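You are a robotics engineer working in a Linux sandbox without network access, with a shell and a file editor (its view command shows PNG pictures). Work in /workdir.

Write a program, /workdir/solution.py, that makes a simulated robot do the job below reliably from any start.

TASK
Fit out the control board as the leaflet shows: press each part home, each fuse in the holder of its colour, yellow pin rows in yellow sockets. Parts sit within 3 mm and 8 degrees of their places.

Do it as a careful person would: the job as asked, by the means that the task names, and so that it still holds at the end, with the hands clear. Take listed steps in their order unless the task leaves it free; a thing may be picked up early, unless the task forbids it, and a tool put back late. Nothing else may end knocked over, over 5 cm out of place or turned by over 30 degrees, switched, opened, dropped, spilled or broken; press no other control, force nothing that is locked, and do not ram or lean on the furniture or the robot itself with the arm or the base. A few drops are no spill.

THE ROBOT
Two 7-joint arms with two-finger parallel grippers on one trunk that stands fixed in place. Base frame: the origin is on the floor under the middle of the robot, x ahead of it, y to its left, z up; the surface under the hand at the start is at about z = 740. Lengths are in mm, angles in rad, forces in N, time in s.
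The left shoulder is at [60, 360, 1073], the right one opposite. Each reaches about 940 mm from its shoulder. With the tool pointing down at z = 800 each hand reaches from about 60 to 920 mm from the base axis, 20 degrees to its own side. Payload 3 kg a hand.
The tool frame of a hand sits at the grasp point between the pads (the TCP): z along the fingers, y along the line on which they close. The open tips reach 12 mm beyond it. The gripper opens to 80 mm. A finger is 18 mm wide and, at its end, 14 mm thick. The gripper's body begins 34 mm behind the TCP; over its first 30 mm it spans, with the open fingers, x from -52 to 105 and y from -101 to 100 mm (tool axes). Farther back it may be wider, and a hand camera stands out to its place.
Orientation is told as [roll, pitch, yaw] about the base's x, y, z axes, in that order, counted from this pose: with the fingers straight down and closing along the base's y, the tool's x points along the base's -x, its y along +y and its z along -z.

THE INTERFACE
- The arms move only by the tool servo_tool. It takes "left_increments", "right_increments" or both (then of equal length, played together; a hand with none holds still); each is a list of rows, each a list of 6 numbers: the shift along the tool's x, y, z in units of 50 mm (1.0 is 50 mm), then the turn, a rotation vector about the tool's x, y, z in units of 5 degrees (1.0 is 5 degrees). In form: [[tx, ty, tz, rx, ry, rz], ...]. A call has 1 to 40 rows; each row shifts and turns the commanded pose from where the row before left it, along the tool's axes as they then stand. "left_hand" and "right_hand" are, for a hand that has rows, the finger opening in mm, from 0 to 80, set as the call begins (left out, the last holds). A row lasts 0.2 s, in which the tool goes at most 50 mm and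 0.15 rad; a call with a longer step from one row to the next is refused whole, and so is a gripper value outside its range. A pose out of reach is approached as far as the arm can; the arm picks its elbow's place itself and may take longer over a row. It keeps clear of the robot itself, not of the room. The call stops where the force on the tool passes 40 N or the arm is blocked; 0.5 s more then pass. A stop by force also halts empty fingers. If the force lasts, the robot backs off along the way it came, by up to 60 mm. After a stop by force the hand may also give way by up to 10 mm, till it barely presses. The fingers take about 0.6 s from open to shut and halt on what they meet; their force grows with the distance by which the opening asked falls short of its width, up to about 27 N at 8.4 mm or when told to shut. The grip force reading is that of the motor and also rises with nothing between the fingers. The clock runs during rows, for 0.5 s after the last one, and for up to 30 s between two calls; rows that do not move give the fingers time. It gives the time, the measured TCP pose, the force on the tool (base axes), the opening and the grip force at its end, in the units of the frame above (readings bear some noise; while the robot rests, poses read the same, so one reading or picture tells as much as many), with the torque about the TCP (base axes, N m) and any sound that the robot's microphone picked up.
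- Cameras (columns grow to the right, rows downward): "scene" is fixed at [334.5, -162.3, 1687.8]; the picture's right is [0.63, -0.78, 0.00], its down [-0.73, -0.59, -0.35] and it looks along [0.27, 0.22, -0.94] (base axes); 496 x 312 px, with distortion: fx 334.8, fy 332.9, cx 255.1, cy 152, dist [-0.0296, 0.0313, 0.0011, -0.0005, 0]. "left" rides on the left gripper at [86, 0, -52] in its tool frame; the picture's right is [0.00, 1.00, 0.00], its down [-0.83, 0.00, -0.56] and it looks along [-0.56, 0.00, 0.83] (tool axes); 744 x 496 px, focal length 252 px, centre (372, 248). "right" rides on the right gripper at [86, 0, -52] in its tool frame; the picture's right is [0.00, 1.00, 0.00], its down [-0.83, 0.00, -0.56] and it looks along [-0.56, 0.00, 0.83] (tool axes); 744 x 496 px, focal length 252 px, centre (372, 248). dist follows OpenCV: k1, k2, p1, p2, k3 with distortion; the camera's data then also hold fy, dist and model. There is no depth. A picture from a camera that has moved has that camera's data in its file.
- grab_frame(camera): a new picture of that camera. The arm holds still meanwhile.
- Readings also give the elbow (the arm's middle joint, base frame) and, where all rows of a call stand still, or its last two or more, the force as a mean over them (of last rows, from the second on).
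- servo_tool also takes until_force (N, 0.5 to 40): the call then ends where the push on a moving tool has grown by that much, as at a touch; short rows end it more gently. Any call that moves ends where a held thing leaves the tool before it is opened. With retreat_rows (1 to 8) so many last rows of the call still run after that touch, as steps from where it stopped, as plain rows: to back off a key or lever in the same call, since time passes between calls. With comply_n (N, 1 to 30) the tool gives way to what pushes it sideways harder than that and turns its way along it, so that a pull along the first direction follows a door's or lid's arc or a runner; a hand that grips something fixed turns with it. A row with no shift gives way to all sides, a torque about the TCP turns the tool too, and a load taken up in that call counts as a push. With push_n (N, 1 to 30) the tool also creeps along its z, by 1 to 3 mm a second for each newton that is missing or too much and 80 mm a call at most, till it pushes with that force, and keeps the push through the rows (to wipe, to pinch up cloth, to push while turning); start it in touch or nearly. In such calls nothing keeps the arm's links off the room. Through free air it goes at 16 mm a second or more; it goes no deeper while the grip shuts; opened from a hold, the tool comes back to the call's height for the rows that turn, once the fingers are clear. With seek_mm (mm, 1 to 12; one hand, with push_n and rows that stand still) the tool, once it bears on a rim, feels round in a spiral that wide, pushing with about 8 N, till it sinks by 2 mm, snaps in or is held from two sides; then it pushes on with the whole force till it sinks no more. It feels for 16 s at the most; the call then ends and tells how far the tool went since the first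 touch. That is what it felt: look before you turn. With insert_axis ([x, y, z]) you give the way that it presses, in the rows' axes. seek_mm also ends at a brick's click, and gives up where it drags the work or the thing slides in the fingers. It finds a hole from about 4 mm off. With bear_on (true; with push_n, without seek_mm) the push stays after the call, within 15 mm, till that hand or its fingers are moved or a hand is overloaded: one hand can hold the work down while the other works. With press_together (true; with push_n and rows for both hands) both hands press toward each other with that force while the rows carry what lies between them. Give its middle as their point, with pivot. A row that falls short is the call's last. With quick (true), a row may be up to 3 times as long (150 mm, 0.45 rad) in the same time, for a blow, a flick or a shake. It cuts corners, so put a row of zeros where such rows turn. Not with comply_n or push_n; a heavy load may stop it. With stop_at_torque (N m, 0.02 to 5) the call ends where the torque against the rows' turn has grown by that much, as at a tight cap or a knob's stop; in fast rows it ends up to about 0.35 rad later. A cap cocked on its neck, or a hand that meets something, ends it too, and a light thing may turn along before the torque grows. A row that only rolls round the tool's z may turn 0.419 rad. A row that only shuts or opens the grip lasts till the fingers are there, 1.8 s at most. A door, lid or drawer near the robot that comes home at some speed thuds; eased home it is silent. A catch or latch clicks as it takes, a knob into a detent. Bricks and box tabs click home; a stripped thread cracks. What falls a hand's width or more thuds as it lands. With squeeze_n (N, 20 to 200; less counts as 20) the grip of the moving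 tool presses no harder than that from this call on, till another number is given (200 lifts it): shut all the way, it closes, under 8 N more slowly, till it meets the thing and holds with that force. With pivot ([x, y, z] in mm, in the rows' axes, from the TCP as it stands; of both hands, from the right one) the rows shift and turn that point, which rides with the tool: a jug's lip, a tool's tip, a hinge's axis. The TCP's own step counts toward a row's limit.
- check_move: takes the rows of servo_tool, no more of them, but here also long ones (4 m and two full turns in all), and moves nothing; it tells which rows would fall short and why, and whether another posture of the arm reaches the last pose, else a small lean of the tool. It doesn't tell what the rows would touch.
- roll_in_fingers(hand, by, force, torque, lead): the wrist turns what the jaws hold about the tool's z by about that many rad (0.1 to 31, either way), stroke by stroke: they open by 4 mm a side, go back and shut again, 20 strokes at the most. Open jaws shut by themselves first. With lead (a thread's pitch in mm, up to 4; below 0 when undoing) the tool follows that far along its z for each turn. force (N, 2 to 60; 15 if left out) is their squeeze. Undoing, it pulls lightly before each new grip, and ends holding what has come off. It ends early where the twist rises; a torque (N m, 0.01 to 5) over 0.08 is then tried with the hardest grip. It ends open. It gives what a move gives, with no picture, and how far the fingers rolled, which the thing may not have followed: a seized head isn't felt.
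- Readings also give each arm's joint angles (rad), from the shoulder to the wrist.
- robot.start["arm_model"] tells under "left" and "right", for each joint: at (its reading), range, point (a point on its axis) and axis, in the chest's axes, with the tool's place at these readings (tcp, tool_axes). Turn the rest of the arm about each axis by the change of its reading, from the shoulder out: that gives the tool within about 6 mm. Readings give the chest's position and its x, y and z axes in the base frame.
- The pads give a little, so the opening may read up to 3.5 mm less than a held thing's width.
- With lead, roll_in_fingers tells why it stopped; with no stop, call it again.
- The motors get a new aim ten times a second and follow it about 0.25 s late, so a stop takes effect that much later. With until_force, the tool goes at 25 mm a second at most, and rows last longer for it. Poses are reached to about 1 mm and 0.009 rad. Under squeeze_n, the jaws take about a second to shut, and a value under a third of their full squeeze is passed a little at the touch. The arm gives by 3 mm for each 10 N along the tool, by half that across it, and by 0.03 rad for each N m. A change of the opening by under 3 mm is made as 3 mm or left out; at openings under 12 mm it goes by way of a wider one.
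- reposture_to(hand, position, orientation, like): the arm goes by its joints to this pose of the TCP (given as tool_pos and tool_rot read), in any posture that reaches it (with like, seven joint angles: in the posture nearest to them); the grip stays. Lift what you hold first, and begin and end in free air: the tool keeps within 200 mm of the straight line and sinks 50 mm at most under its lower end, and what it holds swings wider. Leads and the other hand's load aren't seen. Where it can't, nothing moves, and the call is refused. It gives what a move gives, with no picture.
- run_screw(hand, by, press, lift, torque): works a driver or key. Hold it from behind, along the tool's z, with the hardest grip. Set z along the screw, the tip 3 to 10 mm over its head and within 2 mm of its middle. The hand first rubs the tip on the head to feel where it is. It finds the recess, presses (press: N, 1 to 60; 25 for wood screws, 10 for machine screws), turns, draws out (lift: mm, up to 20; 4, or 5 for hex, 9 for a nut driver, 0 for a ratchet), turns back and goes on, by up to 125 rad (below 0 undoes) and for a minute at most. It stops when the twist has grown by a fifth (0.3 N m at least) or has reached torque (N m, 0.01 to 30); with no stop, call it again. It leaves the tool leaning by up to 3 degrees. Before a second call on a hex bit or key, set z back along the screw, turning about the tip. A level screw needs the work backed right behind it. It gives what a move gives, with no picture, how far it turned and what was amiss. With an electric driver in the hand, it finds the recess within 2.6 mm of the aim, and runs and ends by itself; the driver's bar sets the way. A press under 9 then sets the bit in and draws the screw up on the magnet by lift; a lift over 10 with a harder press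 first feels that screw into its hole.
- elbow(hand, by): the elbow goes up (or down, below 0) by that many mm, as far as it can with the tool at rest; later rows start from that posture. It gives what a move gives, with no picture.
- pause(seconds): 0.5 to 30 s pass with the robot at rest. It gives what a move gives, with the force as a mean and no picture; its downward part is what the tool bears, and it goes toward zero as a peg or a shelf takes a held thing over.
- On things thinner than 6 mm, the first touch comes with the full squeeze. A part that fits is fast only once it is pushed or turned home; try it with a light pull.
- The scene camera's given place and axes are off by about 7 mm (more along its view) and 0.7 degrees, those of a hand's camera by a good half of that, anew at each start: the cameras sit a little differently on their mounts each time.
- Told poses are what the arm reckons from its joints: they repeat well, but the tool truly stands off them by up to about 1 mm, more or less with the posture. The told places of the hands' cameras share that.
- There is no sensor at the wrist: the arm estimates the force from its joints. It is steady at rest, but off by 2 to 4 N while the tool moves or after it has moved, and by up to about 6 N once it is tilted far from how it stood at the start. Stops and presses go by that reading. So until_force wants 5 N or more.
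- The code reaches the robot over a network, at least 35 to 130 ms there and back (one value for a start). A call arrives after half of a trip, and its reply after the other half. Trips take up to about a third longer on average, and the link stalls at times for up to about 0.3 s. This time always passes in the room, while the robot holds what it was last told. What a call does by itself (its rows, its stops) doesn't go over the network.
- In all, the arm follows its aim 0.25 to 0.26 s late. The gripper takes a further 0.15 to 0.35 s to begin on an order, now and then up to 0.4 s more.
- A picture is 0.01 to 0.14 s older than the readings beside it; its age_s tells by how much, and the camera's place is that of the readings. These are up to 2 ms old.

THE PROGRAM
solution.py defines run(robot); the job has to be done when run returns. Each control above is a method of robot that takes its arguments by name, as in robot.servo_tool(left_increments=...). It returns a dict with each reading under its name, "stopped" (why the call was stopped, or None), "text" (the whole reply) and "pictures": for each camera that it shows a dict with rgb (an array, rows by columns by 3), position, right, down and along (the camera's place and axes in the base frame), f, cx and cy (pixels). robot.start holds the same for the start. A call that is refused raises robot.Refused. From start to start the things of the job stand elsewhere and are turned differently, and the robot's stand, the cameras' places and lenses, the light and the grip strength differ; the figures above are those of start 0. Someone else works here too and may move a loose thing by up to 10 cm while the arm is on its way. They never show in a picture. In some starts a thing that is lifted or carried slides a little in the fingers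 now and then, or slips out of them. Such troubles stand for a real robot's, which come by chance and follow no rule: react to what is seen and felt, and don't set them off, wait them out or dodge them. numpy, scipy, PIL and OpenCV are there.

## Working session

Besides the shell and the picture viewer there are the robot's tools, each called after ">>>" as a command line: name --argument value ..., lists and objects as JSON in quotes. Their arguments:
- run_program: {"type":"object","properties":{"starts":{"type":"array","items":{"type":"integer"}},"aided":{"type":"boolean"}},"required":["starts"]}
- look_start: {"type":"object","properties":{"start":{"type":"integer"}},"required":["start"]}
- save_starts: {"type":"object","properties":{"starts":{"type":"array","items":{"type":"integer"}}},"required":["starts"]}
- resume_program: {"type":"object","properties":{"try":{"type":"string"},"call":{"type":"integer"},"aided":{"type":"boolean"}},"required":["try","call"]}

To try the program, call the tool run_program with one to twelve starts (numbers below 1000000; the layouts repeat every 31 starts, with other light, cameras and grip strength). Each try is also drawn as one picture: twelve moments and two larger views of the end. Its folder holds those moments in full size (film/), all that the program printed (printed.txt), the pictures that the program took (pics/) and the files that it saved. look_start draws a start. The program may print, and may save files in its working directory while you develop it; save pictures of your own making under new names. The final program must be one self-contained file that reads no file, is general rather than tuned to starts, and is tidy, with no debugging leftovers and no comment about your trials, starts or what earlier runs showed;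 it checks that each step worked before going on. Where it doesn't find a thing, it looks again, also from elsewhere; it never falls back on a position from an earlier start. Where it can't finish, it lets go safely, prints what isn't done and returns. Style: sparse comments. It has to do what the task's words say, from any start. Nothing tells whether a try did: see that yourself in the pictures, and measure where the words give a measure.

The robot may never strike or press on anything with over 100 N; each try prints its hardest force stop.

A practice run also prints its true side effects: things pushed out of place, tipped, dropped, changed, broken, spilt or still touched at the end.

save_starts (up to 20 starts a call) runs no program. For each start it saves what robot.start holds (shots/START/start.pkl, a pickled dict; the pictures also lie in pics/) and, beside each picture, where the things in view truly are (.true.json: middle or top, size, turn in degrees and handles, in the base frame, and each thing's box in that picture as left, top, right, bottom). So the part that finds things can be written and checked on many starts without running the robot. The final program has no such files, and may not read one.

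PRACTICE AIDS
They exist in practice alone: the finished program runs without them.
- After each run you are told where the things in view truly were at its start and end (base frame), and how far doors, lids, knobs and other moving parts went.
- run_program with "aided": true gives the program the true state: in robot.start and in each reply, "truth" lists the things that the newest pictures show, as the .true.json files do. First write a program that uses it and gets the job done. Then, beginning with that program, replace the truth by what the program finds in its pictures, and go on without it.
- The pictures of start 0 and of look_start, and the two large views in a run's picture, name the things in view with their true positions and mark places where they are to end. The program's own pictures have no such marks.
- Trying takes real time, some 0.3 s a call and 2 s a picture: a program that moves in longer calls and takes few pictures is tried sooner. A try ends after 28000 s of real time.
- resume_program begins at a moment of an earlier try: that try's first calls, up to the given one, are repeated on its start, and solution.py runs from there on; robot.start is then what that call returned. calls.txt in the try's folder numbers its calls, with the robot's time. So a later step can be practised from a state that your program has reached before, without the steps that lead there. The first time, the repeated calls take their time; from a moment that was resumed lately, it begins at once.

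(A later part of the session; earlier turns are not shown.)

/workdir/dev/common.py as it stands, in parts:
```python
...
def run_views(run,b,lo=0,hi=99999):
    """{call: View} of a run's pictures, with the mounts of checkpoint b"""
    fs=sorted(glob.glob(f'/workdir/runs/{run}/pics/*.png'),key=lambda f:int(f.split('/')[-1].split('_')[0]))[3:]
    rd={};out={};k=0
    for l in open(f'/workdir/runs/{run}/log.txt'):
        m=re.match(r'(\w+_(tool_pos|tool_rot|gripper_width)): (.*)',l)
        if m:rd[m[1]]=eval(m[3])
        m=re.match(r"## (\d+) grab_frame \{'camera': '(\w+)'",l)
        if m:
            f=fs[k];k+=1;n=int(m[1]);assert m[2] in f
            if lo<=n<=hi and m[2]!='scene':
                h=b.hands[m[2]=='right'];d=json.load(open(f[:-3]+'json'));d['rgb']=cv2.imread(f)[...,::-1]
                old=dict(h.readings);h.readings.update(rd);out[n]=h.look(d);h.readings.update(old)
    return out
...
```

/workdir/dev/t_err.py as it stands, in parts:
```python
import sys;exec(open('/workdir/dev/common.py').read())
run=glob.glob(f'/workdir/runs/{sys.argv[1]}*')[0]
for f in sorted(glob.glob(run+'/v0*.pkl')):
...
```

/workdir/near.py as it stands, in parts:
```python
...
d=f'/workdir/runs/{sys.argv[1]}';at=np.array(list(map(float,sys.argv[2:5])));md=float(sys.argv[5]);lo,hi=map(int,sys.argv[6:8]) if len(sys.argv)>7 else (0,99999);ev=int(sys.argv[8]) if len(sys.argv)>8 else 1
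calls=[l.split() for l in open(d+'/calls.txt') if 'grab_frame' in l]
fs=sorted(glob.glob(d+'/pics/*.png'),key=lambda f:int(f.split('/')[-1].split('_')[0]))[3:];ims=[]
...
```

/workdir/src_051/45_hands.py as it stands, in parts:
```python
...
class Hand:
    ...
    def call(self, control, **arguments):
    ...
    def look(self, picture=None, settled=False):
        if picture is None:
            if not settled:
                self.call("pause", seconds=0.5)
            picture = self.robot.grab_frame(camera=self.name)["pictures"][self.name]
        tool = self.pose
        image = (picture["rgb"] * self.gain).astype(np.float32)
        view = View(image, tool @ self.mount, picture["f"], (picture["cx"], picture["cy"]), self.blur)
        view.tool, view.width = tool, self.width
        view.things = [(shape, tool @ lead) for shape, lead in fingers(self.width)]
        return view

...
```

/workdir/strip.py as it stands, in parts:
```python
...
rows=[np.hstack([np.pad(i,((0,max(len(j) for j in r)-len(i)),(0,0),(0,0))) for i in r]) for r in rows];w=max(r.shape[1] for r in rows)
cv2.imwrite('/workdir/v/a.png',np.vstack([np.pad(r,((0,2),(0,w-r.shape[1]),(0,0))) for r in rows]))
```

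```bash
cd /workdir; cat > dev/t_pic.py <<'EOF'
# t_pic.py RUN_DIR call... : enlarged middle of the hand pictures at these calls
import sys,glob,json,cv2,numpy as np
d=f'/workdir/runs/{sys.argv[1]}'
calls=[int(l.split()[0]) for l in open(d+'/calls.txt') if 'grab_frame' in l]
fs=sorted(glob.glob(d+'/pics/*.png'),key=lambda f:int(f.split('/')[-1].split('_')[0]))[3:];out=[]
m=dict(zip(calls,fs))
for n in map(int,sys.argv[2:]):
    f=m[n];print(n,f)
    im=cv2.imread(f)[150:350,232:512];im=cv2.resize((255*(im/255)**.7).astype('u1'),(560,400),interpolation=cv2.INTER_CUBIC)
    cv2.putText(im,f'{n}',(3,13),0,.5,(0,255,255),1);out.append(im)
while len(out)%2:out.append(0*out[0])
cv2.imwrite('/workdir/v/a.png',np.vstack([np.hstack(out[i:i+2]) for i in range(0,len(out),2)]))
EOF
python3 dev/t_pic.py 051_start3341 543 557 561 566; cat src/2*  | head -150; ls src
```

```text
543 /workdir/runs/051_start3341/pics/594_right.png
557 /workdir/runs/051_start3341/pics/609_right.png
561 /workdir/runs/051_start3341/pics/613_right.png
566 /workdir/runs/051_start3341/pics/618_right.png


# ---------------------------------------------------------------- fitting shapes to pictures

GREY, WOOD = unit((1, 1, 1)), unit((196, 160, 108))
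WARM = unit(WOOD - GREY * (WOOD @ GREY))


def paint_priors():
    colours = np.array(list(PAINT.values()), float)
    springs = []
    for colour in colours:
        along = unit(colour)
        pale = np.ones(3) - along * along.sum()
        spring = 0.04 * np.eye(3) + 1.2 * (np.eye(3) - np.outer(along, along))
        if norm(pale) > 0.2:
            spring -= 0.85 * np.outer(unit(pale), unit(pale))
        else:
            spring -= 0.8 * np.outer(WARM, WARM)
        springs.append(spring)
    return colours, np.array(springs)


COLOURS, SPRINGS = paint_priors()
GLOSS = np.array([1 if paint in ("grey", "steel", "screen", "wood", "board") else 0.6 for paint in PAINTS], np.float32)


def blurred(image, sigma):
    return cv2.GaussianBlur(image, (0, 0), sigma, borderType=cv2.BORDER_REPLICATE)


def chroma(image):
    red, green, blue = np.moveaxis(image / (image.sum(-1, keepdims=True) + 40), -1, 0)
    return np.dstack([red - green, (red + green) / 2 - blue]).astype(np.float32)


def strangeness(image, wooden=0.5):
    """How far each pixel's colour is from that of the grey table (wooden 0), the kit board (1) or either."""
    light, warmth = image @ GREY, image @ WARM
    limit = light * (WOOD @ WARM) / (WOOD @ GREY)
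    least, most = np.where(wooden > 0.99, 0.5, -0.25), np.where(wooden < 0.01, 0.5, 1.9)
    excess = warmth - np.clip(warmth, least * limit, most * limit)
    off = np.maximum(abs(image @ np.cross(GREY, WARM)) - 0.03 * light, 0)
    return np.hypot(excess, off).astype(np.float32)


def lattice(pose, xs, ys):
    x, y = np.meshgrid(xs, ys)
    return apply(pose, np.stack([x, y, 0 * x], -1))


class View:
    """A picture with the pose of its camera; things that stand in it are listed as (shape, pose)."""

    def __init__(self, image, pose, focal, centre, blur=1.0, things=()):
        self.image, self.pose, self.focal, self.centre = image, pose, focal, np.array(centre, float)
        self.blur, self.things = blur, list(things)

    def project(self, points):
        p = apply(inv(self.pose), points)
        return p[..., :2] / np.maximum(p[..., 2:], 1.0) * self.focal + self.centre

    def sees(self, point, border=15):
        u, v = self.project(point)
        return border < u < self.image.shape[1] - border and border < v < BODY_ROW - border

    def sample(self, points, image=None):
        """What the picture, or a map of the same size, shows at a grid of points; NaN where it shows nothing."""
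        uv = self.project(points).astype(np.float32) - 0.5
        image = (self.image if image is None else image)[:BODY_ROW]
        return cv2.remap(image, uv[..., 0], uv[..., 1], cv2.INTER_LINEAR, borderValue=(np.nan,) * 3)

    def covered(self, things, border):
        mask = np.zeros(self.image.shape[:2], np.uint8)
        for shape, pose in things:
            points = apply(pose, shape.verts)
            if apply(inv(self.pose), points)[:, 2].min() > 5:
                for k in np.unique(shape.owner):
                    corners = np.concatenate([shape.faces[f] for f in np.flatnonzero(shape.owner == k)])
                    cv2.fillConvexPoly(mask, cv2.convexHull(self.project(points[corners]).astype(np.int32)), 1)
        return cv2.dilate(mask, np.ones((2 * border + 1,) * 2)) > 0

    def ground(self, plane):
        """For each pixel, where its ray meets the x-y plane of a frame."""
        camera = inv(plane) @ self.pose
        rows, cols = np.indices(self.image.shape[:2], np.float32)
        slopes = (np.dstack([cols, rows]) + 0.5 - self.centre) / self.focal
        rays = np.dstack([slopes, np.ones_like(rows)]) @ camera[:3, :3].T
        return camera[:2, 3] - rays[..., :2] * camera[2, 3] / np.minimum(rays[..., 2:], -1e-3)


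BODY_ROW = 440  # below this row a hand camera sees its own gripper
ECHO = 16  # neighbouring pixels err alike, so about this many count as one


class Patch:
    """A window of a view, in which a shape is drawn and compared with what the camera saw."""

    def __init__(self, view, shape, points, border=8, step=1, fine=3, things=None, plain=0.0, strict=0.05, lead=None):
        uv = view.project(points)
        low = np.maximum(np.floor(uv.min(0)) - border, 0).astype(int)
        high = np.minimum(np.ceil(uv.max(0)) + border, (view.image.shape[1], BODY_ROW)).astype(int)
        self.w, self.h = w, h = np.maximum(high - low, 0) // step
        self.empty = min(w, h) < 6
        if self.empty:
            return
        self.view, self.shape, self.step, self.fine, self.strict = view, shape, step, fine, strict
        crop = view.image[low[1]:low[1] + h * step, low[0]:low[0] + w * step]
        self.image = blurred(cv2.resize(crop, (w, h), interpolation=cv2.INTER_AREA), 0.6)
        self.blur = np.hypot(view.blur / step, 0.6)
        self.focal = view.focal * fine / step
        self.centre = (view.centre - low) * fine / step - 0.5
        self.cell = (np.arange(h * fine)[:, None] // fine * w + np.arange(w * fine) // fine).astype(np.int32)
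        self.to_camera, self.lead = inv(view.pose), np.eye(4) if lead is None else lead
        self.scale = 9 + 0.09 * float(np.median(self.image.mean(2)))
        self.backdrop = np.zeros(self.cell.shape, np.int32)
        self.depth = np.zeros(self.cell.shape, np.float32)
        tints = [-1]
        for k, (thing, pose) in enumerate(view.things if things is None else things):
            middle = apply(self.to_camera @ pose, thing.centre)
            slant = np.hypot(1, middle[:2] / max(middle[2], 1))
            span = thing.radius * slant * view.focal / max(middle[2] - thing.radius, 1)
            if (abs(view.project(apply(pose, thing.centre)) - (low + high) / 2) > (high - low) / 2 + span).any():
                continue
            labels, planes = self.draw(thing, self.to_camera @ pose)
            rows, cols = np.nonzero(labels)
            face = labels[rows, cols].astype(int) - 1
            near = self.nearness(planes[face], rows, cols)
            keep = near > self.depth[rows, cols]
            rows, cols = rows[keep], cols[keep]
            self.depth[rows, cols] = near[keep]
            self.backdrop[rows, cols] = face[keep] + len(tints)
            tints += list(thing.tints + 6 * len(PAINTS) * (k + 1))
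        self.first = len(tints)
        self.hidden = bool(self.depth.any())
        kinds, self.group = np.unique(np.r_[tints, shape.tints], return_inverse=True)
        self.paint = kinds // 6 % len(PAINTS)
        self.gloss = GLOSS[self.paint] if step < 3 else np.maximum(GLOSS[self.paint] * 2 - 1.2, 0)
        self.floor = (self.paint == PAINTS.index("wood")) | (kinds < 0)
        self.gloss[self.floor] = 1
        wood = (self.floor & (kinds > 0))[self.group[self.backdrop]].astype(np.float32)
        wooden = cv2.blur(cv2.resize(wood, (w, h), interpolation=cv2.INTER_AREA), (1 + 6 // step | 1,) * 2)
        self.strange = plain * np.minimum(strangeness(self.image, wooden), 3 * self.scale) ** 2

    def draw(self, shape, pose):
        rot, at = pose[:3, :3], pose[:3, 3]
        p = shape.verts @ rot.T + at
        uv = p[:, :2] / np.maximum(p[:, 2:], 5.0) * self.focal + self.centre
        uv = np.round(uv * 16).astype(np.int32)
        labels = np.zeros(self.cell.shape, np.uint16)
00_geometry.py
10_shapes.py
15_models.py
20_vision.py
30_boxes.py
40_arms.py
45_hands.py
50_cell.py
55_calibrate.py
60_bench.py
62_grasps.py
65_parts.py
70_finder.py
75_routes.py
80_handling.py
85_seating.py
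90_job.py
```

View /workdir/v/a.png

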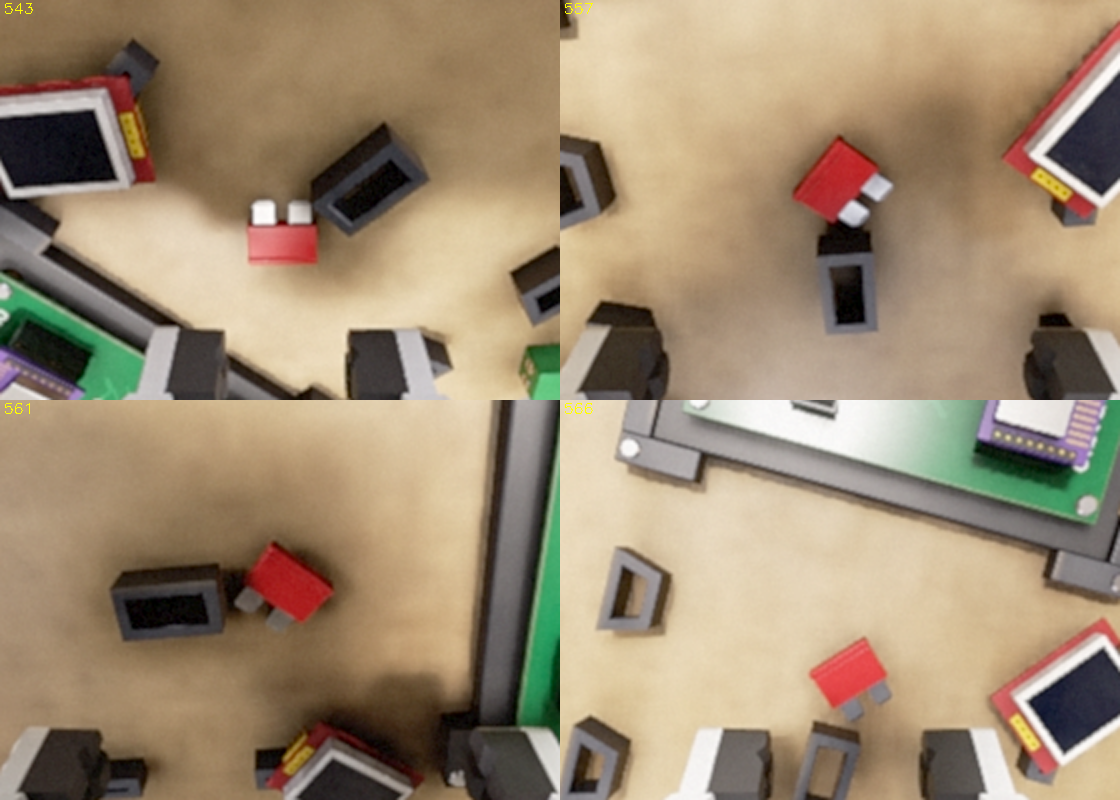

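```bash
cd /workdir; cat src/15_models.py | sed -n 1,400p | grep -n -i -A14 "nest" | head -120; cat src/30_boxes.py | tail -50
```

```text
96:NESTS = [([block(0, 0, 8.66, 18.08, 0, 10.51, "slate")], (x, y)) for x in (-234.92, -183.13) for y in (8.1, 65.91)]
97:NESTS += [([block(0, 0, 13.4, 23.2, 0, 10.5, "slate")], (-127.6, 66.2)),
98-          ([block(0, 0, 28.5, 23.2, 0, 10.5, "slate")], (-134.7, -2.6))]
99:NESTS += [([block(0, 0, 21.13, 7.44, 0, 7.94, "slate")], (x, 60.53)) for x in (140.1, 194.72)]
100:NESTS += [([block(0, side * 5.74, 23.27, 2.18, 0, 10.35, "slate") for side in (-1, 1)]
101-           + [block(side * 10.72, 0, 2.32, 9, 0, 9.66, "slate") for side in (-1, 1)], (164.72, 3.63))]
102:NESTS += [([wedge(-6.3, 7.53, 22.47, 15.13, 0, 8.16, "slate")], (x, -59.3)) for x in (130.19, 179.63, 229.52)]
103:NESTS = [(Shape(prisms), shift(*at, KIT_TOP + 0.4)) for prisms, at in NESTS]
104-TRAY = Shape([block(0, 0, 176, 126, KIT_TOP, -2, "black"), block(0, 0, 160, 110, -2, -0.1, "board")] + [
105-    block(x * 88, y * 61, 16, 22, KIT_TOP, 0, "slate") for x in (-1, 1) for y in (-1, 1)])
106-
107-
108-def fingers(width):
109-    """The two fingers as things in the tool's frame."""
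110-    return [(FINGER, turn(z=yaw) @ shift(y=width / 2) @ frame(np.eye(3)[:, [1, 2, 0]])) for yaw in (0, 180)]
        return Boxes(self.poses, self.sizes + (0, 0, 0, margin))

    def gap(self, other, cap=30.0):
        """For each placement, no more than the true distance between the two sets, and at most cap."""
        both = self + other
        k = self.poses.shape[-3]
        poses, sizes = both.poses.reshape(-1, *both.poses.shape[-3:]), both.sizes.reshape(-1, *both.sizes.shape[-2:])
        reach = norm(sizes[..., :3], axis=-1) + sizes[..., 3]
        middles = poses[..., :3, 3].astype(np.float32)
        spread = norm(middles[:, :k, None] - middles[:, None, k:], axis=-1)
        n, i, j = np.nonzero(spread - reach[:, :k, None] - reach[:, None, k:] < cap)
        a, b, ha, hb = poses[n, i], poses[n, j + k], sizes[n, i], sizes[n, j + k]
        line = b[:, :3, 3] - a[:, :3, 3]
        t, s = np.einsum("nij,ni->nj", a[:, :3, :3], line), np.einsum("nij,ni->nj", b[:, :3, :3], line)
        rough = np.maximum(norm(np.maximum(abs(t) - ha[:, :3], 0), axis=1) - norm(hb[:, :3], axis=1),
                           norm(np.maximum(abs(s) - hb[:, :3], 0), axis=1) - norm(ha[:, :3], axis=1))
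        rims = ha[:, 3] + hb[:, 3]
        near = rough - rims < cap
        n, a, b, ha, hb, t, s, rough, rims = (v[near] for v in (n, a, b, ha[:, :3], hb[:, :3], t, s, rough, rims))
        rot = a[:, :3, :3].transpose(0, 2, 1) @ b[:, :3, :3]
        size, p, q = abs(rot), [1, 2, 0], [2, 0, 1]
        faces = np.c_[abs(t) - ha - (size * hb[:, None]).sum(2), abs(s) - hb - (size * ha[..., None]).sum(1)]
        edges = (abs(t[:, q, None] * rot[:, p] - t[:, p, None] * rot[:, q]) - ha[:, p, None] * size[:, q]
                 - ha[:, q, None] * size[:, p] - hb[:, None, p] * size[..., q] - hb[:, None, q] * size[..., p])
        length = np.sqrt(np.maximum(1 - rot * rot, 0))
        edges = np.where(length > 0.01, edges / np.maximum(length, 0.01), -1e9).reshape(-1, 9)
        out = np.full(len(poses), float(cap))
        np.minimum.at(out, n, np.c_[faces, edges, np.where(rough > 0, rough, -1e9)].max(1) - rims)
        return out.reshape(both.poses.shape[:-3])


PALM = Boxes.spanning((-16, 16, -97, 97, -110, -38, 4), (-52, -17, -17, 17, -83, -44), (17, 112, -16, 16, -90, -47),
                      (-4, 4, -4, 4, -245, -150, 47))


PAD_HALF, PAD_ROOT, PAD_TIP = 9.0, -5.0, 12.5
STANDOFF = 32.0


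def finger_boxes(narrow, wide=None, swept=False):
    """The room that the fingers take at any opening from narrow to wide; swept adds the pads' way in."""
    inner = np.asarray(narrow, float)[..., None] / 2
    outer = inner if wide is None else np.asarray(wide, float)[..., None] / 2
    half, y0, y1, z0, z1 = np.array([(PAD_HALF, 0, 14.5, -34 if swept else PAD_ROOT, PAD_TIP), (9.5, 7, 20.5, -13, -5),
                                     (10.5, 9, 26.5, -34, -13)] * 2).T
    y0, y1 = np.broadcast_arrays(y0 + inner, y1 + outer)
    poses, sizes = np.tile(np.eye(4), y0.shape + (1, 1)), np.zeros(y0.shape + (4,))
    poses[..., 1, 3], poses[..., 2, 3] = (y0 + y1) / 2 * np.repeat([1, -1], 3), (z0 + z1) / 2
    sizes[..., 0], sizes[..., 1], sizes[..., 2] = half, (y1 - y0) / 2, (z1 - z0) / 2
    return Boxes(poses, sizes)
```

```bash
cd /workdir; cat > dev/probe3.py <<'EOF'
import json
def show(tag, r, hand="right"):
    print(tag, {k[len(hand)+1:]: r[k] for k in r if k.startswith(hand) and k.endswith(("tool_pos", "tool_rot", "force", "gripper_width", "torque"))}, r.get("stopped"))
    for t in r.get("truth") or []:
        s = json.dumps(t)
        if "red" in s and "fuse" in s:
            print("  ", s[:300])
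def run(robot):
    show("start", robot.start)
    print([l for l in robot.start["text"].splitlines() if "stop" in l])
    show("pic", robot.grab_frame(camera="right"))
    show("pause", robot.pause(seconds=0.5))
    show("gentle", robot.servo_tool(right_increments=[[0] * 6], right_hand=0, squeeze_n=20))
    show("pic", robot.grab_frame(camera="right"))
    show("firm", robot.servo_tool(right_increments=[[0] * 6], right_hand=0, squeeze_n=200))
    show("pic", robot.grab_frame(camera="right"))
EOF
cp dev/probe3.py solution.py
```

```text
(no output)
```

>>> resume_program --try "051_start3341" --call 568 --aided true

```text
start 3341: the program ran to its end; ended at 1034 s after 6 calls; force stops 2, the hardest at 40 N; side effects: cb fuse red is still touched; picture: runs/053_start3341/film.png
truly, at the start (base frame, mm): stepper driver middle [744.0, -21.0, 747.0], turned -171.0 degrees; stepper driver middle [755.0, 102.0, 747.0], turned -4.0 degrees; stepper driver middle [658.0, 14.0, 761.0], turned -94.0 degrees; stepper driver middle [767.0, 31.0, 750.0], turned -75.0 degrees; radio module middle [694.0, -46.0, 761.0], turned -18.0 degrees; display module middle [669.0, -265.0, 762.0], turned 51.0 degrees; red blade fuse middle [611.0, -278.0, 756.0], turned -134.0 degrees; blue blade fuse middle [694.0, -401.0, 756.0], turned 87.0 degrees; heater relay middle [518.0, -358.0, 762.0], turned -105.0 degrees; terminal plug middle [448.0, -63.0, 748.0], turned -52.0 degrees; terminal plug middle [509.0, -304.0, 760.0], turned 141.0 degrees; terminal plug middle [586.0, -433.0, 746.0], turned -35.0 degrees; control board middle [605.0, -140.0, 765.0], turned -90.0 degrees; teal t-shirt middle [592.0, -633.0, 784.0], its own corners (two of the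 hem, then the upper outer ends) [[600.0, -727.0, 743.0], [573.0, -623.0, 742.0], [721.0, -714.0, 752.0], [533.0, -702.0, 741.0]], the middle of its top edge [625.0, -523.0, 745.0], 12% lying open; control kit board middle [605.0, -140.0, 753.0], turned -90.0 degrees
truly, at the end (base frame, mm): stepper driver middle [636.0, -168.0, 779.0], turned -90.0 degrees; stepper driver middle [636.0, -139.0, 779.0], turned -90.0 degrees; stepper driver middle [637.0, -110.0, 779.0], turned -90.0 degrees; stepper driver middle [636.0, -81.0, 779.0], turned -90.0 degrees; radio module middle [634.0, -201.0, 775.0], turned -90.0 degrees; display module middle [668.0, -266.0, 762.0], turned 51.0 degrees; red blade fuse middle [612.0, -282.0, 756.0], turned -152.0 degrees; heater relay middle [518.0, -358.0, 762.0], turned -105.0 degrees; terminal plug middle [448.0, -63.0, 748.0], turned -52.0 degrees; terminal plug middle [509.0, -304.0, 760.0], turned 141.0 degrees; control board middle [604.0, -141.0, 765.0], turned -90.0 degrees; control kit board middle [605.0, -140.0, 753.0], turned -90.0 degrees; controller leaflet middle [894.0, -212.0, 873.0], turned -91.0 degrees; teal t-shirt middle [592.0, -633.0, 784.0], its own corners (two of the hem, then the upper outer ends) [[600.0, -727.0, 743.0], [573.0, -623.0, 742.0], [721.0, -714.0, 752.0], [533.0, -702.0, 741.0]], the middle of its top edge [625.0, -523.0, 745.0], 12% lying open
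start {'tool_pos': [607.8, -275.6, 771.8], 'tool_rot': [-0.004, 0.516, -1.311], 'contact_force': [1.0, -0.7, -0.6], 'torque': [-0.1, 0.31, 0.04], 'gripper_width': 32.5, 'grasp_force': 0.0} None
   {"name": "red blade fuse", "centre": [611.0, -279.0, 756.0], "size": [19.0, 5.0, 19.0], "yaw": -133.0, "tilt": 87, "foot_top_z": [753.0, 759.0]}
['stops so far: 2, the hardest at 40 N']
pic {} None
   {"name": "red blade fuse", "centre": [611.0, -279.0, 756.0], "size": [19.0, 5.0, 19.0], "yaw": -133.0, "tilt": 87, "foot_top_z": [753.0, 759.0]}
pause {'tool_pos': [608.1, -275.6, 772.0], 'tool_rot': [-0.004, 0.516, -1.311], 'contact_force': [0.7, -0.7, -0.9], 'mean force': [0.65, -0.78, -0.9], 'torque': [-0.07, 0.28, -0.01], 'gripper_width': 32.5, 'grasp_force': 0.0} None
   {"name": "red blade fuse", "centre": [611.0, -279.0, 756.0], "size": [19.0, 5.0, 19.0], "yaw": -133.0, "tilt": 87, "foot_top_z": [753.0, 759.0]}
gentle {'tool_pos': [607.9, -274.6, 772.4], 'tool_rot': [0.0, 0.519, -1.309], 'contact_force': [2.7, 1.6, -0.9], 'mean force': [1.95, 0.75, -0.69], 'torque': [0.04, 0.37, 0.06], 'gripper_width': 18.1, 'grasp_force': 17.3} None
   {"name": "red blade fuse", "centre": [612.0, -282.0, 756.0], "size": [19.0, 5.0, 19.0], "yaw": -152.0, "tilt": 87, "foot_top_z": [753.0, 760.0]}
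pic {} None
   {"name": "red blade fuse", "centre": [612.0, -282.0, 756.0], "size": [19.0, 5.0, 19.0], "yaw": -152.0, "tilt": 87, "foot_top_z": [753.0, 760.0]}
firm {'tool_pos': [607.7, -274.6, 772.4], 'tool_rot': [0.0, 0.52, -1.316], 'contact_force': [2.2, 1.9, -0.8], 'mean force': [2.31, 1.86, -0.8], 'torque': [-0.02, 0.34, 0.06], 'gripper_width': 17.9, 'grasp_force': 28.8} None
   {"name": "red blade fuse", "centre": [612.0, -282.0, 756.0], "size": [19.0, 5.0, 19.0], "yaw": -152.0, "tilt": 87, "foot_top_z": [753.0, 760.0]}
pic {} None
   {"name": "red blade fuse", "centre": [612.0, -282.0, 756.0], "size": [19.0, 5.0, 19.0], "yaw": -152.0, "tilt": 87, "foot_top_z": [753.0, 760.0]}
```

```bash
cd /workdir; tail -7 runs/053_start3341/calls.txt; cat > dev/probe4.py <<'EOF'
import json
def show(tag, r, hand="right"):
    print(tag, r.get("t"), {k[len(hand)+1:]: r[k] for k in r if k.startswith(hand) and k.endswith(("tool_pos", "force", "gripper_width"))}, r.get("stopped"))
def fuse(robot):
    for t in robot.grab_frame(camera="right").get("truth") or []:
        s = json.dumps(t)
        if "red" in s and "fuse" in s:
            print("  ", s[:300])
def run(robot):
    MODE
    fuse(robot)
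EOF
sed 's/MODE/show("pause", robot.pause(seconds=0.7)); show("fast", robot.servo_tool(right_increments=[[0] * 6], right_hand=0, squeeze_n=200))/' dev/probe4.py > solution.py
```

```text
568 1029.3 s servo_tool
569 1029.3 s grab_frame
570 1030.4 s pause
571 1032.4 s servo_tool
572 1032.5 s grab_frame
573 1033.7 s servo_tool
574 1033.8 s grab_frame
```

>>> resume_program --try "051_start3341" --call 568 --aided true

```text
start 3341: the program ran to its end; ended at 1032 s after 3 calls; force stops 0; side effects: cb fuse red is still touched; picture: runs/054_start3341/film.png
truly, at the start (base frame, mm): stepper driver middle [744.0, -21.0, 747.0], turned -171.0 degrees; stepper driver middle [755.0, 102.0, 747.0], turned -4.0 degrees; stepper driver middle [658.0, 14.0, 761.0], turned -94.0 degrees; stepper driver middle [767.0, 31.0, 750.0], turned -75.0 degrees; radio module middle [694.0, -46.0, 761.0], turned -18.0 degrees; display module middle [669.0, -265.0, 762.0], turned 51.0 degrees; red blade fuse middle [611.0, -278.0, 756.0], turned -134.0 degrees; blue blade fuse middle [694.0, -401.0, 756.0], turned 87.0 degrees; heater relay middle [518.0, -358.0, 762.0], turned -105.0 degrees; terminal plug middle [448.0, -63.0, 748.0], turned -52.0 degrees; terminal plug middle [509.0, -304.0, 760.0], turned 141.0 degrees; terminal plug middle [586.0, -433.0, 746.0], turned -35.0 degrees; control board middle [605.0, -140.0, 765.0], turned -90.0 degrees; teal t-shirt middle [592.0, -633.0, 784.0], its own corners (two of the hem, then the upper outer ends) [[600.0, -727.0, 743.0], [573.0, -623.0, 742.0], [721.0, -714.0, 752.0], [533.0, -702.0, 741.0]], the middle of its top edge [625.0, -523.0, 745.0], 12% lying open; control kit board middle [605.0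, -140.0, 753.0], turned -90.0 degrees
truly, at the end (base frame, mm): stepper driver middle [636.0, -168.0, 779.0], turned -90.0 degrees; stepper driver middle [636.0, -139.0, 779.0], turned -90.0 degrees; stepper driver middle [637.0, -110.0, 779.0], turned -90.0 degrees; stepper driver middle [636.0, -81.0, 779.0], turned -90.0 degrees; radio module middle [634.0, -201.0, 775.0], turned -90.0 degrees; display module middle [668.0, -266.0, 762.0], turned 51.0 degrees; red blade fuse middle [609.0, -280.0, 765.0], turned 107.0 degrees; heater relay middle [518.0, -358.0, 762.0], turned -105.0 degrees; terminal plug middle [448.0, -63.0, 748.0], turned -52.0 degrees; terminal plug middle [509.0, -304.0, 760.0], turned 141.0 degrees; control board middle [604.0, -141.0, 765.0], turned -90.0 degrees; control kit board middle [605.0, -140.0, 753.0], turned -90.0 degrees; controller leaflet middle [894.0, -212.0, 873.0], turned -91.0 degrees; teal t-shirt middle [592.0, -633.0, 784.0], its own corners (two of the hem, then the upper outer ends) [[600.0, -727.0, 743.0], [573.0, -623.0, 742.0], [721.0, -714.0, 752.0], [533.0, -702.0, 741.0]], the middle of its top edge [625.0, -523.0, 745.0], 12% lying open
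pause 1030.5 {'tool_pos': [608.1, -275.6, 772.0], 'contact_force': [0.7, -0.8, -0.9], 'mean force': [0.66, -0.78, -0.9], 'gripper_width': 32.5, 'grasp_force': 0.1} None
fast 1031.7 {'tool_pos': [608.0, -275.5, 772.2], 'contact_force': [1.1, -0.1, 0.2], 'mean force': [0.82, -0.27, 0.88], 'gripper_width': 4.4, 'grasp_force': 28.5} None
   {"name": "red blade fuse", "centre": [609.0, -280.0, 765.0], "size": [19.0, 5.0, 19.0], "yaw": 107.0, "tilt": 101, "foot_top_z": [754.0, 777.0]}
```

```bash
cd /workdir; sed 's/MODE/show("gentle", robot.servo_tool(right_increments=[[0] * 6], right_hand=0, squeeze_n=20)); show("firm", robot.servo_tool(right_increments=[[0] * 6], right_hand=0, squeeze_n=200)); fuse(robot); show("up", robot.servo_tool(right_increments=[[0,0,-.3,0,0,0]]*3)); fuse(robot); [(show("open", robot.servo_tool(left_increments=[[0]*6], left_hand=w, squeeze_n=200), "left"), [show("shut", robot.servo_tool(left_increments=[[0.001,0,0,0,0,0]], squeeze_n=q, **({"left_hand":0} if k==0 else {})), "left") for k in range(3)]) for w,q in ((32,20),(60,20),(32,26),(32,60),(14,20))]/' dev/probe4.py > solution.py; grep -n "gently\|\.grip(" src/*.py
```

```text
src/45_hands.py:79:        """Moves gently to a pose or a touch, twice if the touch comes early; tells by how many mm it fell short."""
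src/45_hands.py:104:        self.grip(min(self.span + 2 * play, 80))
src/45_hands.py:114:    def grip(self, opening, gently=False):
src/45_hands.py:115:        self.play([np.zeros(6)], opening, squeeze_n=20 if gently else 200)
src/60_bench.py:71:        hand.grip(46)
src/60_bench.py:73:        hand.grip(14)
src/60_bench.py:78:        hand.grip(0)
src/60_bench.py:110:        hand.grip(0)
src/70_finder.py:40:                hand.grip(80)
src/70_finder.py:118:        hand.grip(0)
src/80_handling.py:64:        hand.grip(opening)
src/80_handling.py:83:            hand.grip((min(grasp.width, kind.top + kind.pins) - 2) * pricks, gently=pricks)
src/80_handling.py:86:            hand.grip(opening)
src/80_handling.py:98:            hand.grip(0)
src/80_handling.py:148:                taker.grip(takes.width[n] + 2 * takes.play[n])
src/80_handling.py:175:            taker.grip(0)
src/80_handling.py:178:            taker.grip(grasp.width + 2 * grasp.play)
src/85_seating.py:139:        hand.grip(0)
```

>>> resume_program --try "051_start3341" --call 568 --aided true

```text
start 3341: the program ran to its end; ended at 1055 s after 26 calls; force stops 0; side effects: none; picture: runs/055_start3341/film.png
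truly, at the start (base frame, mm): stepper driver middle [744.0, -21.0, 747.0], turned -171.0 degrees; stepper driver middle [755.0, 102.0, 747.0], turned -4.0 degrees; stepper driver middle [658.0, 14.0, 761.0], turned -94.0 degrees; stepper driver middle [767.0, 31.0, 750.0], turned -75.0 degrees; radio module middle [694.0, -46.0, 761.0], turned -18.0 degrees; display module middle [669.0, -265.0, 762.0], turned 51.0 degrees; red blade fuse middle [611.0, -278.0, 756.0], turned -134.0 degrees; blue blade fuse middle [694.0, -401.0, 756.0], turned 87.0 degrees; heater relay middle [518.0, -358.0, 762.0], turned -105.0 degrees; terminal plug middle [448.0, -63.0, 748.0], turned -52.0 degrees; terminal plug middle [509.0, -304.0, 760.0], turned 141.0 degrees; terminal plug middle [586.0, -433.0, 746.0], turned -35.0 degrees; control board middle [605.0, -140.0, 765.0], turned -90.0 degrees; teal t-shirt middle [592.0, -633.0, 784.0], its own corners (two of the hem, then the upper outer ends) [[600.0, -727.0, 743.0], [573.0, -623.0, 742.0], [721.0, -714.0, 752.0], [533.0, -702.0, 741.0]], the middle of its top edge [625.0, -523.0, 745.0], 12% lying open; control kit board middle [605.0, -140.0, 753.0], turned -90.0 degrees
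truly, at the end (base frame, mm): stepper driver middle [636.0, -168.0, 779.0], turned -90.0 degrees; stepper driver middle [636.0, -139.0, 779.0], turned -90.0 degrees; stepper driver middle [637.0, -110.0, 779.0], turned -90.0 degrees; stepper driver middle [636.0, -81.0, 779.0], turned -90.0 degrees; radio module middle [634.0, -201.0, 775.0], turned -90.0 degrees; display module middle [668.0, -266.0, 762.0], turned 51.0 degrees; red blade fuse middle [613.0, -274.0, 756.0], turned -151.0 degrees; heater relay middle [518.0, -358.0, 762.0], turned -105.0 degrees; terminal plug middle [448.0, -63.0, 748.0], turned -52.0 degrees; terminal plug middle [509.0, -304.0, 760.0], turned 141.0 degrees; control board middle [604.0, -141.0, 765.0], turned -90.0 degrees; control kit board middle [605.0, -140.0, 753.0], turned -90.0 degrees; controller leaflet middle [894.0, -212.0, 873.0], turned -91.0 degrees; teal t-shirt middle [592.0, -633.0, 784.0], its own corners (two of the hem, then the upper outer ends) [[600.0, -727.0, 743.0], [573.0, -623.0, 742.0], [721.0, -714.0, 752.0], [533.0, -702.0, 741.0]], the middle of its top edge [625.0, -523.0, 745.0], 12% lying open
20.0, 339.8, 970.1], 'contact_force': [0.5, -1.6, -0.9], 'gripper_width': 0.0, 'grasp_force': 0.3} None
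open 1039.1 {'tool_pos': [420.0, 339.8, 970.1], 'contact_force': [0.6, -1.6, -0.8], 'mean force': [0.58, -1.48, -0.83], 'gripper_width': 60.0, 'grasp_force': 0.0} None
shut 1041.4 {'tool_pos': [420.0, 339.8, 970.1], 'contact_force': [0.7, -1.4, -0.9], 'gripper_width': 0.0, 'grasp_force': 18.6} None
shut 1042.2 {'tool_pos': [420.0, 339.8, 970.1], 'contact_force': [0.5, -1.4, -0.8], 'gripper_width': 0.0, 'grasp_force': 18.7} None
shut 1042.9 {'tool_pos': [420.0, 339.8, 970.1], 'contact_force': [0.7, -1.5, -0.8], 'gripper_width': 0.0, 'grasp_force': 18.7} None
open 1044.0 {'tool_pos': [419.2, 339.9, 970.1], 'contact_force': [0.8, -1.7, -1.0], 'mean force': [0.68, -1.61, -1.0], 'gripper_width': 31.9, 'grasp_force': 0.1} None
shut 1045.6 {'tool_pos': [419.2, 339.9, 970.1], 'contact_force': [0.9, -1.7, -1.1], 'gripper_width': 0.0, 'grasp_force': 5.9} None
shut 1046.3 {'tool_pos': [419.2, 339.9, 970.1], 'contact_force': [0.6, -1.7, -1.0], 'gripper_width': 0.0, 'grasp_force': 6.0} None
shut 1047.1 {'tool_pos': [419.2, 339.9, 970.1], 'contact_force': [0.8, -1.8, -1.1], 'gripper_width': 0.0, 'grasp_force': 5.0} None
open 1048.4 {'tool_pos': [419.2, 339.9, 970.1], 'contact_force': [0.8, -1.7, -1.0], 'mean force': [0.72, -1.71, -1.05], 'gripper_width': 31.9, 'grasp_force': 0.1} None
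shut 1049.6 {'tool_pos': [419.2, 339.9, 970.1], 'contact_force': [0.7, -1.7, -1.0], 'gripper_width': 0.0, 'grasp_force': 22.4} None
shut 1050.3 {'tool_pos': [419.2, 339.9, 970.1], 'contact_force': [0.7, -1.7, -1.1], 'gripper_width': 0.0, 'grasp_force': 22.4} None
shut 1051.1 {'tool_pos': [419.2, 339.9, 970.1], 'contact_force': [0.6, -1.6, -1.0], 'gripper_width': 0.0, 'grasp_force': 22.9} None
open 1052.2 {'tool_pos': [419.2, 339.9, 970.1], 'contact_force': [0.7, -1.7, -1.1], 'mean force': [0.7, -1.68, -1.08], 'gripper_width': 14.1, 'grasp_force': 0.0} None
shut 1053.4 {'tool_pos': [419.2, 339.9, 970.1], 'contact_force': [0.6, -1.6, -1.1], 'gripper_width': 0.0, 'grasp_force': 0.0} None
shut 1054.1 {'tool_pos': [419.2, 339.9, 970.1], 'contact_force': [0.6, -1.7, -1.2], 'gripper_width': 0.0, 'grasp_force': 0.2} None
shut 1054.9 {'tool_pos': [419.2, 339.9, 970.1], 'contact_force': [0.7, -1.7, -1.1], 'gripper_width': 0.0, 'grasp_force': 0.0} None
   {"name": "red blade fuse", "centre": [613.0, -274.0, 756.0], "size": [19.0, 5.0, 19.0], "yaw": -151.0, "tilt": 87, "foot_top_z": [753.0, 759.0]}
```

```bash
cd /workdir; head -10 runs/055_start3341/printed.txt | cut -c1-260; cp final_051.py solution.py; cat src/65_parts.py | grep -n -A12 "def pricks"; cat src/90_job.py
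```

```text
gentle 1031.1 {'tool_pos': [607.7, -274.5, 772.4], 'contact_force': [2.3, 1.9, -0.7], 'mean force': [1.85, 0.98, -0.64], 'gripper_width': 18.1, 'grasp_force': 17.3} None
firm 1032.4 {'tool_pos': [607.5, -274.6, 772.5], 'contact_force': [2.4, 1.9, -0.7], 'mean force': [2.44, 1.95, -0.67], 'gripper_width': 17.9, 'grasp_force': 29.3} None
   {"name": "red blade fuse", "centre": [612.0, -282.0, 756.0], "size": [19.0, 5.0, 19.0], "yaw": -151.0, "tilt": 87, "foot_top_z": [753.0, 760.0]}
up 1033.5 {'tool_pos': [612.5, -295.7, 807.8], 'contact_force': [-0.5, -1.0, -3.4], 'gripper_width': 0.0, 'grasp_force': 21.1} stopped in row 3 (right hand): the held thing left the tool; the commanded pose is now the measured one
   {"name": "red blade fuse", "centre": [613.0, -274.0, 756.0], "size": [19.0, 5.0, 19.0], "yaw": -151.0, "tilt": 87, "foot_top_z": [753.0, 759.0]}
open 1034.5 {'tool_pos': [420.0, 339.8, 970.1], 'contact_force': [0.5, -1.4, -1.0], 'mean force': [0.6, -1.49, -0.81], 'gripper_width': 31.9, 'grasp_force': 0.0} None
shut 1036.2 {'tool_pos': [420.0, 339.8, 970.1], 'contact_force': [0.5, -1.5, -0.8], 'gripper_width': 0.0, 'grasp_force': 0.0} None
shut 1037.0 {'tool_pos': [420.0, 339.8, 970.1], 'contact_force': [0.7, -1.4, -0.8], 'gripper_width': 0.0, 'grasp_force': 0.1} None
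shut 1037.7 {'tool_pos': [420.0, 339.8, 970.1], 'contact_force': [0.5, -1.6, -0.9], 'gripper_width': 0.0, 'grasp_force': 0.3} None
open 1039.1 {'tool_pos': [420.0, 339.8, 970.1], 'contact_force': [0.6, -1.6, -0.8], 'mean force': [0.58, -1.48, -0.83], 'gripper_width': 60.0, 'grasp_force': 0.0} None
100:    def pricks(self, grasps):
101-        """Which of some grasps would press on the points of the pins."""
102-        pins = Boxes(*(field[self.boxes.poses[:, 2, 3] < 0] for field in (self.boxes.poses, self.boxes.sizes)))
103-        close = finger_boxes(grasps.width - 5).at(grasps.pose).gap(pins) < 1
104-        return close & (abs(grasps.pose[..., 2, 1]) > 0.2) & (self.name != "plug")
105-
106-    def lying(self, turned, at, floor):
107-        pose = shift(*at) @ turned @ shift(*-self.shape.centre)
108-        return shift(z=floor - apply(pose, self.shape.verts)[:, 2].min()) @ pose
109-
110-    def differ(self, a, b):
111-        centre = shift(*self.shape.centre)
112-        return min((apart(a @ twin @ centre, b @ centre) for twin in self.twins), key=lambda d: d[1])


# ---------------------------------------------------------------- the job

ATTEMPTS = 22
MISHAPS = Trouble, ValueError, IndexError, cv2.error


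class Job(Fitter):
    def fetch(self, k, ends):
        """Grips what has fallen on the board, else a part that is wanted, else what lies in its way.

        Gives the hand and whether the part is to go on to the seat."""
        def distance(part):
            return min(norm(part.middle - other.middle) for other in wanted)

        def hopeful(part):
            return sum(norm(tool[:3, 3] - part.middle) < 25 for tool in self.tried) < 3 + self.nudges

        kind = KINDS[SEATS[k][0]]
        wanted = [part for part in self.loose if part.kind is kind]
        strays = [part for part in self.loose if self.on_board(part.middle)]
        near = [[part] for part in sorted(self.loose, key=distance) if 0 < distance(part) < 50]
        for group in [strays, wanted] + near:
            ways = [(part, *way) for part in filter(hopeful, group) for way in self.routes(part, k, ends)]
            for part, cost, hand, grasp, sound in sorted(ways, key=lambda way: way[1])[:5]:
                trace("route", k, part.kind.name, cost, hand.name, part.middle.round(), np.degrees(np.arccos(part.pose[2, 2].clip(-1, 1))), sound)
                try:
                    self.pick(hand, part, grasp)
                    return hand, sound
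                except NoWay as why:
                    trace("no pick", why)
                    if part not in self.loose:
                        raise
            if strays and group is strays and self.nudges < 4:
                self.nudge(strays[0])
        self.nudge(wanted[0])
        self.loose.remove(wanted[0])
        raise Lost(kind, wanted[0].middle)

    def deliver(self, hand, k, ends):
        passes = misses = 0
        while passes < 5 and misses < 3:
            self.gauge(hand)
            if not len(self.at_seat(hand, Grasps.of(hand), k)):
                hand, passes = self.pass_over(hand, ends[hand.other]), passes + 1
            elif self.insert(hand, k, 1 + 0.5 * misses):
                return
            else:
                misses += 1
        raise Trouble("the part does not go in")

    def attempt(self, k):
        """Picks up a part and seats it, or at least brings it out to where it can be gripped better."""
        ends = {hand: self.at_seat(hand, KINDS[SEATS[k][0]].grasps, k, True) for hand in self.hands}
        hand, sound = self.fetch(k, ends)
        hand.snapped = False
        if hand.held.kind.name != SEATS[k][0] or not hand.held.kind.alike(hand.pose @ hand.held.pose, self.seat(k), 30):
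            hand.move(shift(z=45) @ hand.pose)
        elif not self.comes_free(hand, k):
            return self.leave_in(hand, k)
        if sound:
            self.deliver(hand, k, ends)

    def back_off(self):
        for hand in self.hands:
            if hand.body(hand.pose).gap(self.surroundings(hand)) < SWING_ROOM:
                hand.slide(shift(z=15) @ hand.pose @ shift(z=-25), until_force=15)

    def fit_out(self, k):
        kind, lost, vain, self.tried, self.nudges = KINDS[SEATS[k][0]], None, 0, [], 0
        for _ in range(ATTEMPTS):
            try:
                self.back_off()
                for hand in self.hands:
                    if hand.held:
                        lost = Lost(hand.held.kind, self.put_down(hand))
                if lost:
                    self.check_board(lost.at)
                    self.look_for(lost.kind, lost.at, lost.fell)
                    lost = None
                if k in self.unsure:
                    hand = self.hands[int(self.seat(k)[1, 3] < 0)]
                    hand.snapped = False
                    self.drive_home(hand, k)
                elif k in self.seated:
                    return
                elif any(part.kind is kind for part in self.loose):
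                    self.attempt(k)
                elif vain < 2:
                    vain += 1
                    self.check_board(self.seat(k)[:3, 3])
                    self.survey()
                else:
                    return
                if k in self.seated:
                    return
            except MISHAPS as why:
                trace("TROUBLE", why)
                print(why)
                lost = why if isinstance(why, Lost) else lost

    def get_ready(self):
        for tries_left in (2, 1, 0):
            try:
                self.prepare()
                return self.survey()
            except MISHAPS as why:
                if not tries_left:
                    raise
                print(why)
                self.back_off()

    def undone(self):
        return [k for k in range(len(SEATS)) if k not in self.seated or k in self.unsure]

    def withdraw(self):
        """Leaves both hands empty and clear of the work."""
        for hand in sorted(self.hands, key=lambda hand: not hand.held) * 2:
            try:
                self.back_off()
                if hand.held:
                    self.put_down(hand)
                self.park(hand)
            except MISHAPS as why:
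                print(why)


def run(robot):
    job = Job(robot)
    try:
        job.get_ready()
        for _ in range(2):
            for k in job.undone():
                job.fit_out(k)
                if k in job.undone():
                    print(f"Left for now: {SEATS[k][0]} (seat {k + 1})")
    except MISHAPS as why:
        print(why)
    job.withdraw()
    left = [f"{SEATS[k][0]} (seat {k + 1})" for k in job.undone()]
    print("Not done: " + ", ".join(left) if left else "All parts are pressed home.")
```

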